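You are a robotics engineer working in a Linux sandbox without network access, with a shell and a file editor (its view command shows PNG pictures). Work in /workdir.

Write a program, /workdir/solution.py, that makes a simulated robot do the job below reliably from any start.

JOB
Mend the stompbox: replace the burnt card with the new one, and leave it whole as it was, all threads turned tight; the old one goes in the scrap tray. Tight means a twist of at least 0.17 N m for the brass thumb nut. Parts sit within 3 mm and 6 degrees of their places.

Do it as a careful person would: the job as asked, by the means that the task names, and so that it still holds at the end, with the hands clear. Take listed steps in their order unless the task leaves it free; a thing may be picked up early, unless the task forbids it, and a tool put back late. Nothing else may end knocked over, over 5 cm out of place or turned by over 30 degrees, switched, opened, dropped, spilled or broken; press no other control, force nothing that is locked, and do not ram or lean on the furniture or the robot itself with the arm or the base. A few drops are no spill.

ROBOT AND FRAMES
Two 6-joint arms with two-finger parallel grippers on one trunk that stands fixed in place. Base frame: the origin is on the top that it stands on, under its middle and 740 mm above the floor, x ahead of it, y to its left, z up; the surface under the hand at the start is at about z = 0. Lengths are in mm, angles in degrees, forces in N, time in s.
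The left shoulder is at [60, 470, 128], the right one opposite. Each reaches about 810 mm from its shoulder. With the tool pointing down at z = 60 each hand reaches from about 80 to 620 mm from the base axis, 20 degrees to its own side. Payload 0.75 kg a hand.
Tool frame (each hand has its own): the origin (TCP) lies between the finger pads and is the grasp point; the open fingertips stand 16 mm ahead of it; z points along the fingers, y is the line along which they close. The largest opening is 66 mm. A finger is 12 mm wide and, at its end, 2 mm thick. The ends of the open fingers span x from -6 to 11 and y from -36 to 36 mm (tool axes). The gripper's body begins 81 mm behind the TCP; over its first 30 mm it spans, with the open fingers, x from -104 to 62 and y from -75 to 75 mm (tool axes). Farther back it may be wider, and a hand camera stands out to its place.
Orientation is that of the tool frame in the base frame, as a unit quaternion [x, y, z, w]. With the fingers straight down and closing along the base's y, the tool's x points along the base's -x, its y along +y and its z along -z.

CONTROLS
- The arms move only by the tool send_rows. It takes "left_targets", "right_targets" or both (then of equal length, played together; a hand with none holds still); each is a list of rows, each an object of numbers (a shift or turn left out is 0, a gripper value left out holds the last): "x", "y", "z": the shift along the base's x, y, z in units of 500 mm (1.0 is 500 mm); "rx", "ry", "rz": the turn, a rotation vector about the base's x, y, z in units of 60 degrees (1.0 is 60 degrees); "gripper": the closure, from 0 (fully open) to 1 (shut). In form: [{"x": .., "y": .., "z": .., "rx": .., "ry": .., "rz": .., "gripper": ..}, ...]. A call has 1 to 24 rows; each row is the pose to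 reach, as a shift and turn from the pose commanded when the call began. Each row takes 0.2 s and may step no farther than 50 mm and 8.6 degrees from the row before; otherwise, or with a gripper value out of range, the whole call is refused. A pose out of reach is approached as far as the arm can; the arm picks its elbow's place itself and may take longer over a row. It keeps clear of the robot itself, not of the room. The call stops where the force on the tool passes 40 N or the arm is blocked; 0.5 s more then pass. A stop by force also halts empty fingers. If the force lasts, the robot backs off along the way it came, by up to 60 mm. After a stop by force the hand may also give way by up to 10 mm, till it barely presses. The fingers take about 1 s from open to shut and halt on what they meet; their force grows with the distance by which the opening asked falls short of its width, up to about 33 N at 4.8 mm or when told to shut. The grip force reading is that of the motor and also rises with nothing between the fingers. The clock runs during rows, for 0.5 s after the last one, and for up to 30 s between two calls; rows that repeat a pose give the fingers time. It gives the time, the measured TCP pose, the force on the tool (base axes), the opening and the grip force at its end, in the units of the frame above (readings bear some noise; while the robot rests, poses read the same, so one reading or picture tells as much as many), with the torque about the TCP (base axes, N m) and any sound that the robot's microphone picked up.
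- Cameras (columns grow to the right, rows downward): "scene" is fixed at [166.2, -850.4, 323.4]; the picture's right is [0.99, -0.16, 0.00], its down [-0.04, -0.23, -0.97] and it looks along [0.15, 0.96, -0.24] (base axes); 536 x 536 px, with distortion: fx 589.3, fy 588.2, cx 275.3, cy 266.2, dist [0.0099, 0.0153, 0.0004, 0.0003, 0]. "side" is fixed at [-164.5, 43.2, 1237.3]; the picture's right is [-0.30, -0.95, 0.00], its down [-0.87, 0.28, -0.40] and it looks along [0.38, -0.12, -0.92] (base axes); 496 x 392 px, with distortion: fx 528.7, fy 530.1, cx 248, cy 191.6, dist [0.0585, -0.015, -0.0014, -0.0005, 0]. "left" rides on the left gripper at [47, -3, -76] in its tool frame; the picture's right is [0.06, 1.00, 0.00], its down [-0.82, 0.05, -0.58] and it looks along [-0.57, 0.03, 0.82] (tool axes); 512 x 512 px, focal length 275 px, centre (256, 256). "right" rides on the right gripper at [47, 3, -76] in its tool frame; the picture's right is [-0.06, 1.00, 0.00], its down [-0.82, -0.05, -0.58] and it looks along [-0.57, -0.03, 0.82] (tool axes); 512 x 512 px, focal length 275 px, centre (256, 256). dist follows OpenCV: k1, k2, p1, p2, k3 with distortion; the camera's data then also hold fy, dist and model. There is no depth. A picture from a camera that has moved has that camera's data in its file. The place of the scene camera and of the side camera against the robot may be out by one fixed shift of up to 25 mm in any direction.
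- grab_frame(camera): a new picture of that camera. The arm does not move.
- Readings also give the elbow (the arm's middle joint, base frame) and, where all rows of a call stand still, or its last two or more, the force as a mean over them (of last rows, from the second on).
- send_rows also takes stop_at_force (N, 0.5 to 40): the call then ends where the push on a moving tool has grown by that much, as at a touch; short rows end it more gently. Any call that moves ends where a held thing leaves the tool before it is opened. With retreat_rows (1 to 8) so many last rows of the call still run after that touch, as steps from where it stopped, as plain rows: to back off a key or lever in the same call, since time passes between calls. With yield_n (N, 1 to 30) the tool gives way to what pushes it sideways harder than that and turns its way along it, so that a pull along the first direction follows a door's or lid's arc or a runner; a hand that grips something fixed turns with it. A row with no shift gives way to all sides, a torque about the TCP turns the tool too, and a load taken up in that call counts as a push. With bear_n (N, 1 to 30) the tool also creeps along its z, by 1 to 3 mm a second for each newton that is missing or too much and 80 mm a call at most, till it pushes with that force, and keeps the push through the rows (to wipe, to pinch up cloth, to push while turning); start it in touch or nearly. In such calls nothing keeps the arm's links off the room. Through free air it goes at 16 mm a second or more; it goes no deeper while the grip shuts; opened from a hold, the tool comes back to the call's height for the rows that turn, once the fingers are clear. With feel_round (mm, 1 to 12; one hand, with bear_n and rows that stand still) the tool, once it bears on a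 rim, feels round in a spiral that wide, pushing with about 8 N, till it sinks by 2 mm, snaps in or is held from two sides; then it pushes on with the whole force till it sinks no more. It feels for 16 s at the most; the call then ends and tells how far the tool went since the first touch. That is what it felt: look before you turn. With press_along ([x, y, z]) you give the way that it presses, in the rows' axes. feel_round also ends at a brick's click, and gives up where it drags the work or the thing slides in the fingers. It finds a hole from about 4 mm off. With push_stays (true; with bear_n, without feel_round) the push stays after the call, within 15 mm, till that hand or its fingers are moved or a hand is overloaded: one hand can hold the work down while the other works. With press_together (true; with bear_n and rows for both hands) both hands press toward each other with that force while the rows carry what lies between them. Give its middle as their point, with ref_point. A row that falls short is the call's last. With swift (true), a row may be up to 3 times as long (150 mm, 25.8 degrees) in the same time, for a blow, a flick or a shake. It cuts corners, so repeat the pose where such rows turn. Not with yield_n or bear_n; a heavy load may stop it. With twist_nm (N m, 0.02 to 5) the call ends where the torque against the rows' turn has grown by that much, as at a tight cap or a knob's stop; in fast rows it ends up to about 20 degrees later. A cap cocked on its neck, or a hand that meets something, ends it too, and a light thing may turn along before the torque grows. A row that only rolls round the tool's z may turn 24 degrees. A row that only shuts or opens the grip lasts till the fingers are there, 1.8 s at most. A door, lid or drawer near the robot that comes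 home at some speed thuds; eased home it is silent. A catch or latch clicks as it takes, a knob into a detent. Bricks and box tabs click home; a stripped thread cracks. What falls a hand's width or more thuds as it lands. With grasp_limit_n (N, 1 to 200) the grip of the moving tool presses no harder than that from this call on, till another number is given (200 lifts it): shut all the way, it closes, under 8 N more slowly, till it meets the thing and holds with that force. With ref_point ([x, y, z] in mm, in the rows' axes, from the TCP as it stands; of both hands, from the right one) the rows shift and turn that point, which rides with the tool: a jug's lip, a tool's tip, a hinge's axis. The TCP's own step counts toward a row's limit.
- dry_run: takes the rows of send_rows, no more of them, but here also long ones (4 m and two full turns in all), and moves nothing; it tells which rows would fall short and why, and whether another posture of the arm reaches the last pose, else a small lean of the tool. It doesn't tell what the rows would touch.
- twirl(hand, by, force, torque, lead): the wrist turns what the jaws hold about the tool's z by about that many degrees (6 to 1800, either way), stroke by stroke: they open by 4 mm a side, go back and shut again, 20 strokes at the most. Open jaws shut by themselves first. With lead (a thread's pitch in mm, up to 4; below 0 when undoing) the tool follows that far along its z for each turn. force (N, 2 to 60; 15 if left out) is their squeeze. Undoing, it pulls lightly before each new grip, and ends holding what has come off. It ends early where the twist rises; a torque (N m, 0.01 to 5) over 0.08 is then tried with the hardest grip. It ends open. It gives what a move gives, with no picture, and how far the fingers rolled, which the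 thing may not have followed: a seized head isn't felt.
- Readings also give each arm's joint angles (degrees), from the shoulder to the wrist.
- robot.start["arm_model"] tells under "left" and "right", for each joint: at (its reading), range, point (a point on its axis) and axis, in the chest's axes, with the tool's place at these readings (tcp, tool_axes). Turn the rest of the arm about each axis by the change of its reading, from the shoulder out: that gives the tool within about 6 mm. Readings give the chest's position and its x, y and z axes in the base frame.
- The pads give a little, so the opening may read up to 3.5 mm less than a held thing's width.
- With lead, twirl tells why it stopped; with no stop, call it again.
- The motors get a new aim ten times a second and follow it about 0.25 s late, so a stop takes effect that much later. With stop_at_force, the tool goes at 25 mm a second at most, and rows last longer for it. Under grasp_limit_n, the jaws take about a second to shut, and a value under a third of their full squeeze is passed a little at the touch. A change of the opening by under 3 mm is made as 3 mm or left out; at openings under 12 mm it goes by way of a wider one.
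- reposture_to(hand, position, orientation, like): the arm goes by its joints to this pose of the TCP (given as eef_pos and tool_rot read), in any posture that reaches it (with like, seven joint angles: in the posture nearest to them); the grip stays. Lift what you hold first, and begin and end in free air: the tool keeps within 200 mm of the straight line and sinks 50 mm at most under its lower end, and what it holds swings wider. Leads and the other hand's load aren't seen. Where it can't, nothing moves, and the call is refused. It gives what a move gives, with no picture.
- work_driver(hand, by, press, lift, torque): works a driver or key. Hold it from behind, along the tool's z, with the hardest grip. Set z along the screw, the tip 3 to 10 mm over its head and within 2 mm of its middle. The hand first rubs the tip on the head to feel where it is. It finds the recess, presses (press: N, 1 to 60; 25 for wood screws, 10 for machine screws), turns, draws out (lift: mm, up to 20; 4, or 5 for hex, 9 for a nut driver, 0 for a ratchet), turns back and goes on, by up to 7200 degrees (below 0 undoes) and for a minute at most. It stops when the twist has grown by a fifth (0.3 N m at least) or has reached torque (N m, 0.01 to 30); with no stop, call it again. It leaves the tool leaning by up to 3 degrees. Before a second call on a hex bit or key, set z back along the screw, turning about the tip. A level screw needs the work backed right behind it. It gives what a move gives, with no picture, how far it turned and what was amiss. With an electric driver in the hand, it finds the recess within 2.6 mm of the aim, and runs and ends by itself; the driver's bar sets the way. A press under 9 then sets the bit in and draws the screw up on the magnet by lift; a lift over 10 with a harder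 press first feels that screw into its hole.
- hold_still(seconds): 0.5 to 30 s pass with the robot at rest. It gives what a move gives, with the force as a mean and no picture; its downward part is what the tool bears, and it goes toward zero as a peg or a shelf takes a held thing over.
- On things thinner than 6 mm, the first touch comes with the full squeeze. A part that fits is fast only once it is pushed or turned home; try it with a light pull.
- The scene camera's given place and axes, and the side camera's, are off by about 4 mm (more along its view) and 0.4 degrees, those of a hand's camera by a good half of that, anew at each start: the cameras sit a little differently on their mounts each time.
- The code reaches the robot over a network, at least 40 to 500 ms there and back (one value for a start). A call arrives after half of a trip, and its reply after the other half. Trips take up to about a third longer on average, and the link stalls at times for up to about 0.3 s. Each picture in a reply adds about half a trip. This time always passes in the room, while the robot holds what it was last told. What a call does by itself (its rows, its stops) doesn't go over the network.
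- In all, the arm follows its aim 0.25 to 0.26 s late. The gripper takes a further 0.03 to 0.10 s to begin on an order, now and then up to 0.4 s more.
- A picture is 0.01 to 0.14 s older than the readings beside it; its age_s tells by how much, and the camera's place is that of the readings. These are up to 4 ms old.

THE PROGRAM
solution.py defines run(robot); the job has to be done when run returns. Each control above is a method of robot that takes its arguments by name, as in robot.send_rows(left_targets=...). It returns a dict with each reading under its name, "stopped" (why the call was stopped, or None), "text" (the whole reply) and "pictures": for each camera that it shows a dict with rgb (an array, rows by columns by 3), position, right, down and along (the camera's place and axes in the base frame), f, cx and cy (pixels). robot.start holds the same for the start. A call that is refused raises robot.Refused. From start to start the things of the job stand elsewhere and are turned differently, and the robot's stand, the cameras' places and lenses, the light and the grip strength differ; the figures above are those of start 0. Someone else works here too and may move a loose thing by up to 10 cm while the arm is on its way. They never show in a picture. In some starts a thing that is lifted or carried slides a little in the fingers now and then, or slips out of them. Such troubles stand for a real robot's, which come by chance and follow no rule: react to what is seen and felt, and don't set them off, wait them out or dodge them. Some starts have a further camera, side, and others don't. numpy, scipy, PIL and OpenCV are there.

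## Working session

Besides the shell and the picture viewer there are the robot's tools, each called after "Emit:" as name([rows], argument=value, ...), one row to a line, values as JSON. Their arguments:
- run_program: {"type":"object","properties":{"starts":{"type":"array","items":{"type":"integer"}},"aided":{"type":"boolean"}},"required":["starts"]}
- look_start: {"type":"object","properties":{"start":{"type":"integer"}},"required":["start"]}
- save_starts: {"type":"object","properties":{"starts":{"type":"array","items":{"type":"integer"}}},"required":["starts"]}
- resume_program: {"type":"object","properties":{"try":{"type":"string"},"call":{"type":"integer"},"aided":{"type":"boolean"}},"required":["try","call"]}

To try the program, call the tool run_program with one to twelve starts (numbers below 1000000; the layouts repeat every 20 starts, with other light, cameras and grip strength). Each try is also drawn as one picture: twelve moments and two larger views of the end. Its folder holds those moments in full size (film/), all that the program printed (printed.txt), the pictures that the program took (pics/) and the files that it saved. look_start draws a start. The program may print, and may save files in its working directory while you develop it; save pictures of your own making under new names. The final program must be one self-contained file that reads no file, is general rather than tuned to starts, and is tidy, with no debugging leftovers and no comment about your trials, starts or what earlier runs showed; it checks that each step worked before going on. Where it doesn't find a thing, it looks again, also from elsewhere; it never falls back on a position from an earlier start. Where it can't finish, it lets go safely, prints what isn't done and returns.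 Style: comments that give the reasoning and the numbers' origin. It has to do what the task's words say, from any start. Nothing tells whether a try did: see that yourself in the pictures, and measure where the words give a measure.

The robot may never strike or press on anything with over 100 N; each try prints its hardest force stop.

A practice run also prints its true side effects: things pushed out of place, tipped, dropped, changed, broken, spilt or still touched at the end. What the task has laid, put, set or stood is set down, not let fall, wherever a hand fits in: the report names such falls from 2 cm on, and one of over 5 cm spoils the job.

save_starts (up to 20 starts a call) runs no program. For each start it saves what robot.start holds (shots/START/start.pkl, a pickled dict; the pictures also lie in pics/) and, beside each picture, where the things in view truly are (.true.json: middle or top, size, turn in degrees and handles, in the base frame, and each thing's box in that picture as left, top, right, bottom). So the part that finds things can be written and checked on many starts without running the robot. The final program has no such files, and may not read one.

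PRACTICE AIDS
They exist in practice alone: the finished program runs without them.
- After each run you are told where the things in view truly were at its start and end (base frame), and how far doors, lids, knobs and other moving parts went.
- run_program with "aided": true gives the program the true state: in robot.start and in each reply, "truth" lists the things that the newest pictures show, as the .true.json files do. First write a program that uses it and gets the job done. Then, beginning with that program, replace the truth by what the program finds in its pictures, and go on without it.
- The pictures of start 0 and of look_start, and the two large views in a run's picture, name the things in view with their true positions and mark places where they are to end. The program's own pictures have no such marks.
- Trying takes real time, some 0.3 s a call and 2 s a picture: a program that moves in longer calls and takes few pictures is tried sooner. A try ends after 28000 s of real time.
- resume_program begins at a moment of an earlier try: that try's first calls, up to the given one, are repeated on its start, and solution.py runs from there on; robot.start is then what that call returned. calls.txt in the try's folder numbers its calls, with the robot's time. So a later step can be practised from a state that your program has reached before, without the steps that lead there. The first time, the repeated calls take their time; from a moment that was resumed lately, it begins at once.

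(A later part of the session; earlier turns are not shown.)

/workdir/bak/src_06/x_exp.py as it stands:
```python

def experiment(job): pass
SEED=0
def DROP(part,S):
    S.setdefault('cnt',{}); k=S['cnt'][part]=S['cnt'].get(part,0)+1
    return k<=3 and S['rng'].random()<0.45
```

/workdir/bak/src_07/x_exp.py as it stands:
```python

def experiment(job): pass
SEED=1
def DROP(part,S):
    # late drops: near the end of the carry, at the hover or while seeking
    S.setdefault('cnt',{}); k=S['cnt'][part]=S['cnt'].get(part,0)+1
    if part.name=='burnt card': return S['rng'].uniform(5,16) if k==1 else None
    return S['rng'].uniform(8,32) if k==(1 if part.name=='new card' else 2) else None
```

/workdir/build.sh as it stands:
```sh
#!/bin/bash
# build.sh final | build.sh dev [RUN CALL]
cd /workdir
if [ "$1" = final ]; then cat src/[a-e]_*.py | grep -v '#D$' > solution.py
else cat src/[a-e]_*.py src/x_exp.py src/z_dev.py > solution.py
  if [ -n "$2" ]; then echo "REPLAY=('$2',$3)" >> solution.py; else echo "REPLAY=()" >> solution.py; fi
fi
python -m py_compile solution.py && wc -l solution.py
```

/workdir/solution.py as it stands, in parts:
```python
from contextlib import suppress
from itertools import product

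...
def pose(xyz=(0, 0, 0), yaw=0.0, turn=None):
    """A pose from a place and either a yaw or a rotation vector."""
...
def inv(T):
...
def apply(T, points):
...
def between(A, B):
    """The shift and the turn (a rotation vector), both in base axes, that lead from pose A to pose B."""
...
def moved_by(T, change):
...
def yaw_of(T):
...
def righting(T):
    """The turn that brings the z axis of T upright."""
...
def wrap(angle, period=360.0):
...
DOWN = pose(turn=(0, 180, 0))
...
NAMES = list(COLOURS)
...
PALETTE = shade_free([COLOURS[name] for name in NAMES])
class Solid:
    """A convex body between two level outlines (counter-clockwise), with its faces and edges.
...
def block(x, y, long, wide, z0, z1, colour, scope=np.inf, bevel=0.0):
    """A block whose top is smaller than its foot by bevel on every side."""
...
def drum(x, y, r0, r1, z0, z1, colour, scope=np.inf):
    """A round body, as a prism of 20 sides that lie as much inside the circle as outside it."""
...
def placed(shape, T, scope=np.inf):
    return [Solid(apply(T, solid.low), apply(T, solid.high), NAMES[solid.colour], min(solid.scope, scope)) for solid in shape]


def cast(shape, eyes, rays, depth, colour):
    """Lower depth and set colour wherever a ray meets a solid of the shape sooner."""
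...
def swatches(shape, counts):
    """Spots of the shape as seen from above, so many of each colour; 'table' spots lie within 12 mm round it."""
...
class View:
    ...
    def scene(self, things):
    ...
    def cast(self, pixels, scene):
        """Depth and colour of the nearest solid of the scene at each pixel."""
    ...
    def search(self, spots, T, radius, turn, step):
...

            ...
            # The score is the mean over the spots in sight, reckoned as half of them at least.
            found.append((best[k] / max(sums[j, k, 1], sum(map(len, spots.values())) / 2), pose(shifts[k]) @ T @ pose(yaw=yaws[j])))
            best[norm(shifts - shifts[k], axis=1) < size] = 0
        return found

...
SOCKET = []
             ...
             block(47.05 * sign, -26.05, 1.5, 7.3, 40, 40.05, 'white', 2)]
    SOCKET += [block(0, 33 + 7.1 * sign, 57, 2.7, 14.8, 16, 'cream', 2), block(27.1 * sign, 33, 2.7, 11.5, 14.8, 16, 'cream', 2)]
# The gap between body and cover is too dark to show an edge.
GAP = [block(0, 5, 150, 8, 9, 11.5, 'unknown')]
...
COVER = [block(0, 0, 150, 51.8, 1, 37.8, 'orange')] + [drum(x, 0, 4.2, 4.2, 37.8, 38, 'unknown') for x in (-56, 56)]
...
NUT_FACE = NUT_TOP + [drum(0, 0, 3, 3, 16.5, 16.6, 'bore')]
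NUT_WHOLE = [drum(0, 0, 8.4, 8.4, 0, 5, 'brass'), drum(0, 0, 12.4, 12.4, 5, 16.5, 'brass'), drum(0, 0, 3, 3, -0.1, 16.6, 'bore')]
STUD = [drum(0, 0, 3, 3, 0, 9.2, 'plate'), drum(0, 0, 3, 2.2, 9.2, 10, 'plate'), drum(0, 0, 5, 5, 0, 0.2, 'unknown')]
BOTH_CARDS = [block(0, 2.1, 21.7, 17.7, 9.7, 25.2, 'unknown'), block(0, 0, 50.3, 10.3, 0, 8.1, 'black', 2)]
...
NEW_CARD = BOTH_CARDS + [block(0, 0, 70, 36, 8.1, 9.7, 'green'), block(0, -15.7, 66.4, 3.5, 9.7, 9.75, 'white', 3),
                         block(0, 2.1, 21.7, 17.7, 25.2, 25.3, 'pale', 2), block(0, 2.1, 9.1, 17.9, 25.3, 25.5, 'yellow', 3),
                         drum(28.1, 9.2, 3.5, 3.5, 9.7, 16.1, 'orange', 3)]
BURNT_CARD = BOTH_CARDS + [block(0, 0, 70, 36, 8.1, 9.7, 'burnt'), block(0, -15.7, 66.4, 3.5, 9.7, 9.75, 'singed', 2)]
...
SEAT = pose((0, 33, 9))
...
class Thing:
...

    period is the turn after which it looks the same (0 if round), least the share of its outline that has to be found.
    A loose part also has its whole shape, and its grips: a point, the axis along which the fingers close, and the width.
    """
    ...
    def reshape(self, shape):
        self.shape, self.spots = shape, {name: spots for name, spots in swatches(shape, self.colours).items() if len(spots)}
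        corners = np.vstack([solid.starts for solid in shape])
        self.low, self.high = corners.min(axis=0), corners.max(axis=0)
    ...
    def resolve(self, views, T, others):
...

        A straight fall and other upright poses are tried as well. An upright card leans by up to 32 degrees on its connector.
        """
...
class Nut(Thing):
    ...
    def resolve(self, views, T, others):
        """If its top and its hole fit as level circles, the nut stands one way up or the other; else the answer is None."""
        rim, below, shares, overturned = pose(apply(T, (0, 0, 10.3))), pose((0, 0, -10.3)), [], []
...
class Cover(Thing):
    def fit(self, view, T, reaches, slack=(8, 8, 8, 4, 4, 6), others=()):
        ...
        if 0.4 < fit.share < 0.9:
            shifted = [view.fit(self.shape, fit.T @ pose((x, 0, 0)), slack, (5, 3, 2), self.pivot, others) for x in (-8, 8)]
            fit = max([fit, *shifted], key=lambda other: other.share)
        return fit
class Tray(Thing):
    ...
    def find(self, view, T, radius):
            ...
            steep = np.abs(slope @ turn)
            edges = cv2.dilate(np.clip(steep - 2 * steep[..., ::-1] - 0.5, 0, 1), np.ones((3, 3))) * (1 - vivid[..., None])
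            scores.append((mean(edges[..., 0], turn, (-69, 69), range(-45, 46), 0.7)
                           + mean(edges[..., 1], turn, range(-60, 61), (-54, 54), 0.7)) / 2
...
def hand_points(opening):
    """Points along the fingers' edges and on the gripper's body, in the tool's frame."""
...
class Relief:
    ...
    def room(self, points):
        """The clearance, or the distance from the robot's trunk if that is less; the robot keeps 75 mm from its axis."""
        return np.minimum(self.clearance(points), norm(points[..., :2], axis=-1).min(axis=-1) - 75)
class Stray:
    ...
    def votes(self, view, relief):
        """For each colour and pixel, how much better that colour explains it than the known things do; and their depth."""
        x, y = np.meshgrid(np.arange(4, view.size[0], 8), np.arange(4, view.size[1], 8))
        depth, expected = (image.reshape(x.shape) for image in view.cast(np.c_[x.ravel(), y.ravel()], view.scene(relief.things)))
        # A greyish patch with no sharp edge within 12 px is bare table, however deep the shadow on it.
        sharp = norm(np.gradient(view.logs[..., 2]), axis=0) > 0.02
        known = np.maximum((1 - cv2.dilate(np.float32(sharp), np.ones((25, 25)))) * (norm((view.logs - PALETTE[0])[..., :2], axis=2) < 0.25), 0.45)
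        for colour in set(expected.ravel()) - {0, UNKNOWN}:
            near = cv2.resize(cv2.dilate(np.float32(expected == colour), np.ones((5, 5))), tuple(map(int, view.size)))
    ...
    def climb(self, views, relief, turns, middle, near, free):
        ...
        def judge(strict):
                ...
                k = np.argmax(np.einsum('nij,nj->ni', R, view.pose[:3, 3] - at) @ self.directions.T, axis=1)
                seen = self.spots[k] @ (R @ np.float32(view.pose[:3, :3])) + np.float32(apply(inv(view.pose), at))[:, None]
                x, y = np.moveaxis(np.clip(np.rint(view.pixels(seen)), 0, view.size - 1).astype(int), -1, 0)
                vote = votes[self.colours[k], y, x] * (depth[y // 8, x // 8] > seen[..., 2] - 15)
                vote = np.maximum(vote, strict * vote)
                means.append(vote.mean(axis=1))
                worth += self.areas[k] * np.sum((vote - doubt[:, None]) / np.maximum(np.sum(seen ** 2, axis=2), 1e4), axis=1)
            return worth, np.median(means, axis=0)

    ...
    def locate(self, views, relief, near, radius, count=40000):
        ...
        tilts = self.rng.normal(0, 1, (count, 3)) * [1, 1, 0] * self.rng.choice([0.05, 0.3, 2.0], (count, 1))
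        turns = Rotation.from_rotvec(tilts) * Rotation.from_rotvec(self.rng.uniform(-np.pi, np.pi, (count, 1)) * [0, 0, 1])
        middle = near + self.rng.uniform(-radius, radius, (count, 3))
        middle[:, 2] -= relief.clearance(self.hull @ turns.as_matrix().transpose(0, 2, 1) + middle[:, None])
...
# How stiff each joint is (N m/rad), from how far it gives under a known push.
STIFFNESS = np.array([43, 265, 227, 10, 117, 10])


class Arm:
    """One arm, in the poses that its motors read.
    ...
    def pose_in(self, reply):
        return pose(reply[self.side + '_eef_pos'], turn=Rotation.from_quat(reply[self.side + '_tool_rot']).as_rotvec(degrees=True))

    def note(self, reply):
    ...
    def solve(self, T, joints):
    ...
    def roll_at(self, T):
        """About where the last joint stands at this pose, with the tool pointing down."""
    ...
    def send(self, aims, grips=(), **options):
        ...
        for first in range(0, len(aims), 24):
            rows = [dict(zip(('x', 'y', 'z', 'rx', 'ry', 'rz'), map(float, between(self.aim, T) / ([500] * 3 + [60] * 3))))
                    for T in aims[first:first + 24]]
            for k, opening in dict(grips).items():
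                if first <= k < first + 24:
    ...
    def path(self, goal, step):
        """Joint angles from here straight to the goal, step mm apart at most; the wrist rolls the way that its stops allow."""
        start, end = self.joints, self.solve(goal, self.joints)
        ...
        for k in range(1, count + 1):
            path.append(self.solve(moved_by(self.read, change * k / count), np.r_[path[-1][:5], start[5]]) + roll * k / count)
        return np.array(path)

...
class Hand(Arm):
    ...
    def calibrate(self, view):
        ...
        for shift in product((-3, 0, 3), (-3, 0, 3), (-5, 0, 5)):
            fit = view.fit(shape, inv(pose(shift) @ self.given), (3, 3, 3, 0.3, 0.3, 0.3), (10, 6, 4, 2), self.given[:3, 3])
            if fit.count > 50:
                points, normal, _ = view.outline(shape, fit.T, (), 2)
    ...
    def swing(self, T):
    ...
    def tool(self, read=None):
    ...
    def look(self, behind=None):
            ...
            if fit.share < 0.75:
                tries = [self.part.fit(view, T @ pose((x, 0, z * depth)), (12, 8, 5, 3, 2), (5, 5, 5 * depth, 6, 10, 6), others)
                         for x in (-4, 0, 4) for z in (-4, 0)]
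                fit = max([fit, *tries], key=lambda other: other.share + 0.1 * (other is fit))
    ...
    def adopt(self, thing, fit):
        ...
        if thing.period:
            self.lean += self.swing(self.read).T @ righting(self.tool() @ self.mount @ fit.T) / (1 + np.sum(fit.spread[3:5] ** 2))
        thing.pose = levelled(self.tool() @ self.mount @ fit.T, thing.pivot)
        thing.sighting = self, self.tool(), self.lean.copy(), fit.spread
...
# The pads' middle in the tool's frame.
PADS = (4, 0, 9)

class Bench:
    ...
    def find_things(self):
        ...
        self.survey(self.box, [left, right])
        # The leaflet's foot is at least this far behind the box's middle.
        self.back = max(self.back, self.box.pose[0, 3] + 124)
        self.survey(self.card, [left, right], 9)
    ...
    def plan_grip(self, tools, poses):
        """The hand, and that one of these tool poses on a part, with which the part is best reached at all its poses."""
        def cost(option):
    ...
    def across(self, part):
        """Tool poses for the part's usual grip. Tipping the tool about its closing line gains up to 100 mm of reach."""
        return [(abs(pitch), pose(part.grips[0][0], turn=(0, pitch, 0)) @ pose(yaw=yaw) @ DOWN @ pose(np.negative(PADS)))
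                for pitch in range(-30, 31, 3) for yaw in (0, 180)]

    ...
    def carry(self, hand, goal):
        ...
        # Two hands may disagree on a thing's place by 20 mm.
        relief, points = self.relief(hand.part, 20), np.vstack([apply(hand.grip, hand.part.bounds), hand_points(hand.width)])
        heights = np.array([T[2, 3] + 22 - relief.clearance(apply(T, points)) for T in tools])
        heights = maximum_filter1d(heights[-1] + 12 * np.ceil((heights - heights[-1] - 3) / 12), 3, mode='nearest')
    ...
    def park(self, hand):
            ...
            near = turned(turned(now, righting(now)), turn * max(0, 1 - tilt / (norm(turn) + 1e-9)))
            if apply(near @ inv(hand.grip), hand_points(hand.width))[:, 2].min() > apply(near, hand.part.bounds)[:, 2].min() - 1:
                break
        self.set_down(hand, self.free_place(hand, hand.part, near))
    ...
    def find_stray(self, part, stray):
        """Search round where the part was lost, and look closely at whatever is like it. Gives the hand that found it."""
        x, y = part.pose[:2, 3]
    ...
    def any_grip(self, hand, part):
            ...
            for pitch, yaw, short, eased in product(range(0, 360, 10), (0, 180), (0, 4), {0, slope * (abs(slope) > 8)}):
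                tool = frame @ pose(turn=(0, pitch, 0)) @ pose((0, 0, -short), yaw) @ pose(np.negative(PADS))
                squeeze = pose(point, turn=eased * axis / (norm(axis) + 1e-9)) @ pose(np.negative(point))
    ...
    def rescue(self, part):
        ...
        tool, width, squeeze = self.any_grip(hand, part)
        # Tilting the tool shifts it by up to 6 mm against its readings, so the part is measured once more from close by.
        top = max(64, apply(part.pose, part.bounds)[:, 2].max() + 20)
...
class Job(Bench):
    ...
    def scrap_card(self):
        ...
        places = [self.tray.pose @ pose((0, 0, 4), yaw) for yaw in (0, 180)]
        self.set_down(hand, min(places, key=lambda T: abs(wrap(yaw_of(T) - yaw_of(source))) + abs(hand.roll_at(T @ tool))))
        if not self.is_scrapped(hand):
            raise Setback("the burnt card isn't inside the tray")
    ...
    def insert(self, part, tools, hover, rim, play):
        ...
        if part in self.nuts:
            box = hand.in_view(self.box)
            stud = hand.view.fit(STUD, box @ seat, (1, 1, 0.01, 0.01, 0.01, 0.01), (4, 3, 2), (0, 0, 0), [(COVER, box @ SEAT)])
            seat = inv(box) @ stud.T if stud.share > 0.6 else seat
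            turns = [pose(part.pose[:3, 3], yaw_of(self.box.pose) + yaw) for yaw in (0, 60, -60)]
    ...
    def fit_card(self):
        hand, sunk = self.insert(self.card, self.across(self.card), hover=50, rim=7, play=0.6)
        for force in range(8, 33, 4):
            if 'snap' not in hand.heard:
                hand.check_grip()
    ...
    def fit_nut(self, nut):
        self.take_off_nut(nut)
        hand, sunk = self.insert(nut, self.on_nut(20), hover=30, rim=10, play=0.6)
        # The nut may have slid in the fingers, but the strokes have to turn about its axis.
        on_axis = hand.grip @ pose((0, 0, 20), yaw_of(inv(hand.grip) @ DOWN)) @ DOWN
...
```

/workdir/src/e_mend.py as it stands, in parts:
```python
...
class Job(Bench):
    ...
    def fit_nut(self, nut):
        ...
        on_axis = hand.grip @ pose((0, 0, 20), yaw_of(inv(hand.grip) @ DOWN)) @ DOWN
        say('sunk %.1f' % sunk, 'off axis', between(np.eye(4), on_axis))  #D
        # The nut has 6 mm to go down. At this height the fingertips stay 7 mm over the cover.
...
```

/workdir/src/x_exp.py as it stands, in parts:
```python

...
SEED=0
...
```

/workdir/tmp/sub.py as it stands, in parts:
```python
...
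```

```bash
cd /workdir && mkdir -p bak/src_08 && cp src/* bak/src_08/ && PYTHONPATH=tmp python - <<'EOF'
from sub import sub
sub('a_vis','''from contextlib import suppress
''','''"""Mend the stompbox: two thumb nuts and the cover off, the burnt card into the tray, the new one in, all back on.

The arms are soft, and their readings are millimetres and degrees from the truth, while the seats leave under a
millimetre of play. So each hand measures what it works on with its own camera, by fitting the thing's outline to the
picture, and finds the last millimetre by touch. The fixed cameras are too far off to help.

Each step checks its result by sight, grip width, sound or torque. If it has failed, the hands are freed, any part that
has slipped or been moved is searched for and stood on the bench, and the step begins again.
"""
from contextlib import suppress
''')
sub('a_vis','''    return [Solid(apply(T, solid.low), apply(T, solid.high), NAMES[solid.colour], min(solid.scope, scope)) for solid in shape]''',
'''    return [Solid(apply(T, solid.low), apply(T, solid.high), NAMES[solid.colour], min(solid.scope, scope))
            for solid in shape]''')
sub('a_vis','''            found.append((best[k] / max(sums[j, k, 1], sum(map(len, spots.values())) / 2), pose(shifts[k]) @ T @ pose(yaw=yaws[j])))
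''','''            score = best[k] / max(sums[j, k, 1], sum(map(len, spots.values())) / 2)
            found.append((score, pose(shifts[k]) @ T @ pose(yaw=yaws[j])))
''')
sub('b_parts','''    SOCKET += [block(0, 33 + 7.1 * sign, 57, 2.7, 14.8, 16, 'cream', 2), block(''','''    SOCKET += [block(0, 33 + 7.1 * sign, 57, 2.7, 14.8, 16, 'cream', 2),
               block(''')
sub('b_parts','''5, 16.5, 'brass'), drum(0, 0, 3, 3, -0.1''','''5, 16.5, 'brass'),
             drum(0, 0, 3, 3, -0.1''')
sub('b_parts',''''pale', 2), block(0, 2.1, 9.1''',''''pale', 2),
                         block(0, 2.1, 9.1''')
sub('b_parts','''    A loose part also has its whole shape, and its grips: a point, the axis along which the fingers close, and the width.''','''    A loose part also has its whole shape, and its grips: each a point, the axis to close along, and the width.''')
sub('b_parts','''        self.shape, self.spots = shape, {name: spots for name, spots in swatches(shape, self.colours).items() if len(spots)}
''','''        self.shape = shape
        self.spots = {name: spots for name, spots in swatches(shape, self.colours).items() if len(spots)}
''')
sub('b_parts','''        A straight fall and other upright poses are tried as well. An upright card leans by up to 32 degrees on its connector.''','''        A straight fall and other upright poses are tried as well. A card leans by up to 32 degrees on its connector.''')
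sub('b_parts','''the nut stands one way up or the other; else the answer is None."""''','''the nut stands one way up or the other; else None."""''')
sub('b_parts','''(5, 3, 2), self.pivot, others) for x in (-8, 8)]''','''(5, 3, 2), self.pivot, others)
                       for x in (-8, 8)]''')
sub('b_parts','''            edges = cv2.dilate(np.clip(steep - 2 * steep[..., ::-1] - 0.5, 0, 1), np.ones((3, 3))) * (1 - vivid[..., None])
''','''            square = np.clip(steep - 2 * steep[..., ::-1] - 0.5, 0, 1)
            edges = cv2.dilate(square, np.ones((3, 3))) * (1 - vivid[..., None])
''')
sub('b_stray','''"""The clearance, or the distance from the robot's trunk if that is less; the robot keeps 75 mm from its axis."""''','''"""The clearance, or the distance from the trunk if that is less; the robot keeps 75 mm from its axis."""''')
sub('b_stray','''"""For each colour and pixel, how much better that colour explains it than the known things do; and their depth."""''','''"""For each colour and pixel, how much better it explains the pixel than the known things; and their depth."""''')
sub('b_stray','''        depth, expected = (image.reshape(x.shape) for image in view.cast(np.c_[x.ravel(), y.ravel()], view.scene(relief.things)))
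''','''        depth, expected = view.cast(np.c_[x.ravel(), y.ravel()], view.scene(relief.things))
        depth, expected = depth.reshape(x.shape), expected.reshape(x.shape)
''')
sub('b_stray','''        known = np.maximum((1 - cv2.dilate(np.float32(sharp), np.ones((25, 25)))) * (norm((view.logs - PALETTE[0])[..., :2], axis=2) < 0.25), 0.45)
''','''        greyish = norm((view.logs - PALETTE[0])[..., :2], axis=2) < 0.25
        known = np.maximum(greyish * (1 - cv2.dilate(np.float32(sharp), np.ones((25, 25)))), 0.45)
''')
sub('b_stray','''                seen = self.spots[k] @ (R @ np.float32(view.pose[:3, :3])) + np.float32(apply(inv(view.pose), at))[:, None]
''','''                seen = self.spots[k] @ (R @ np.float32(view.pose[:3, :3]))
                seen += np.float32(apply(inv(view.pose), at))[:, None]
''')
sub('b_stray','''                worth += self.areas[k] * np.sum((vote - doubt[:, None]) / np.maximum(np.sum(seen ** 2, axis=2), 1e4), axis=1)
''','''                # Each spot counts by the pixels that it covers.
                cover = self.areas[k, None] / np.maximum(np.sum(seen ** 2, axis=2), 1e4)
                worth += np.sum(cover * (vote - doubt[:, None]), axis=1)
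''')
sub('b_stray','''        turns = Rotation.from_rotvec(tilts) * Rotation.from_rotvec(self.rng.uniform(-np.pi, np.pi, (count, 1)) * [0, 0, 1])
''','''        yaws = self.rng.uniform(-np.pi, np.pi, (count, 1)) * [0, 0, 1]
        turns = Rotation.from_rotvec(tilts) * Rotation.from_rotvec(yaws)
''')
sub('c_arm','''        return pose(reply[self.side + '_eef_pos'], turn=Rotation.from_quat(reply[self.side + '_tool_rot']).as_rotvec(degrees=True))
''','''        turn = Rotation.from_quat(reply[self.side + '_tool_rot']).as_rotvec(degrees=True)
        return pose(reply[self.side + '_eef_pos'], turn=turn)
''')
sub('c_arm','''            rows = [dict(zip(('x', 'y', 'z', 'rx', 'ry', 'rz'), map(float, between(self.aim, T) / ([500] * 3 + [60] * 3))))
                    for T in aims[first:first + 24]]
''','''            rows = [{axis: float(change / unit) for (axis, unit), change in zip(UNITS.items(), between(self.aim, T))}
                    for T in aims[first:first + 24]]
''')
sub('c_arm','''STIFFNESS = np.array([43, 265, 227, 10, 117, 10])
''','''STIFFNESS = np.array([43, 265, 227, 10, 117, 10])
# The mm and degrees that a row counts in.
UNITS = dict(x=500, y=500, z=500, rx=60, ry=60, rz=60)
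''')
sub('c_arm','''step mm apart at most; the wrist rolls the way that its stops allow."""''','''step mm apart at most; the wrist rolls as its stops allow."""''')
sub('c_arm','''            path.append(self.solve(moved_by(self.read, change * k / count), np.r_[path[-1][:5], start[5]]) + roll * k / count)
''','''            unrolled = self.solve(moved_by(self.read, change * k / count), np.r_[path[-1][:5], start[5]])
            path.append(unrolled + roll * k / count)
''')
sub('d_hand','''            fit = view.fit(shape, inv(pose(shift) @ self.given), (3, 3, 3, 0.3, 0.3, 0.3), (10, 6, 4, 2), self.given[:3, 3])
''','''            start = inv(pose(shift) @ self.given)
            fit = view.fit(shape, start, (3, 3, 3, 0.3, 0.3, 0.3), (10, 6, 4, 2), self.given[:3, 3])
''')
sub('d_hand','''                tries = [self.part.fit(view, T @ pose((x, 0, z * depth)), (12, 8, 5, 3, 2), (5, 5, 5 * depth, 6, 10, 6), others)
''','''                slack = (5, 5, 5 * depth, 6, 10, 6)
                tries = [self.part.fit(view, T @ pose((x, 0, z * depth)), (12, 8, 5, 3, 2), slack, others)
''')
sub('d_hand','''            self.lean += self.swing(self.read).T @ righting(self.tool() @ self.mount @ fit.T) / (1 + np.sum(fit.spread[3:5] ** 2))
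''','''            trust = 1 / (1 + np.sum(fit.spread[3:5] ** 2))
            self.lean += trust * self.swing(self.read).T @ righting(self.tool() @ self.mount @ fit.T)
''')
sub('e_job','''"""The hand, and that one of these tool poses on a part, with which the part is best reached at all its poses."""''','''"""The hand, and the one of these tool poses on a part, that best reach the part at all its poses."""''')
sub('e_job','''        return [(abs(pitch), pose(part.grips[0][0], turn=(0, pitch, 0)) @ pose(yaw=yaw) @ DOWN @ pose(np.negative(PADS)))
''','''        return [(abs(pitch), pose(part.grips[0][0], turn=(0, pitch, 0)) @ pose(yaw=yaw) @ DOWN @ inv(PADS))
''')
sub('e_job',"PADS = (4, 0, 9)","PADS = pose((4, 0, 9))")
sub('e_job',"pose((0, 0, -short), yaw) @ pose(np.negative(PADS))","pose((0, 0, -short), yaw) @ inv(PADS)")
sub('e_job','''        relief, points = self.relief(hand.part, 20), np.vstack([apply(hand.grip, hand.part.bounds), hand_points(hand.width)])
''','''        relief = self.relief(hand.part, 20)
        points = np.vstack([apply(hand.grip, hand.part.bounds), hand_points(hand.width)])
''')
sub('e_job','''            if apply(near @ inv(hand.grip), hand_points(hand.width))[:, 2].min() > apply(near, hand.part.bounds)[:, 2].min() - 1:
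''','''            body = apply(near @ inv(hand.grip), hand_points(hand.width))
            if body[:, 2].min() > apply(near, hand.part.bounds)[:, 2].min() - 1:
''')
sub('e_job','''and look closely at whatever is like it. Gives the hand that found it."""''','''and look closely at what is like it. Gives the hand that found it."""''')
sub('e_job','''so the part is measured once more from close by.''','''so the part is measured again from close by.''')
sub('e_job','''        # The leaflet's foot is at least this far behind the box's middle.
''','''        # The leaflet stands at the back of the bench, clear of the box, whose corners reach 98 mm from its middle.
''')
sub('e_mend','''        self.set_down(hand, min(places, key=lambda T: abs(wrap(yaw_of(T) - yaw_of(source))) + abs(hand.roll_at(T @ tool))))
''','''        place = min(places, key=lambda T: abs(wrap(yaw_of(T) - yaw_of(source))) + abs(hand.roll_at(T @ tool)))
        self.set_down(hand, place)
''')
sub('e_mend','''            box = hand.in_view(self.box)
            stud = hand.view.fit(STUD, box @ seat, (1, 1, 0.01, 0.01, 0.01, 0.01), (4, 3, 2), (0, 0, 0), [(COVER, box @ SEAT)])
''','''            # The cover has play on the studs, so the stud itself is measured too.
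            box, sideways = hand.in_view(self.box), (1, 1, 0.01, 0.01, 0.01, 0.01)
            stud = hand.view.fit(STUD, box @ seat, sideways, (4, 3, 2), (0, 0, 0), [(COVER, box @ SEAT)])
''')
sub('e_mend','''        hand, sunk = self.insert(self.card, self.across(self.card), hover=50, rim=7, play=0.6)
        say('sunk %.1f' % sunk)  #D
''','''        hand, _ = self.insert(self.card, self.across(self.card), hover=50, rim=7, play=0.6)
        say('sunk %.1f' % _)  #D
        # A plug goes home under 6 to 30 N; the push grows only until it is heard to.
''')
sub('e_mend','''        hand, sunk = self.insert(nut, self.on_nut(20), hover=30, rim=10, play=0.6)
''','''        hand, _ = self.insert(nut, self.on_nut(20), hover=30, rim=10, play=0.6)
''')
sub('e_mend',"say('sunk %.1f' % sunk, 'off axis'","say('sunk %.1f' % _, 'off axis'")
EOF
./build.sh final && awk 'length>120 {print length": "FNR": "$0}' solution.py | cut -c1-175; grep -n "#D\|say(\|dbg" solution.py; ./build.sh dev
```

```text
1791 solution.py
1903 solution.py
```

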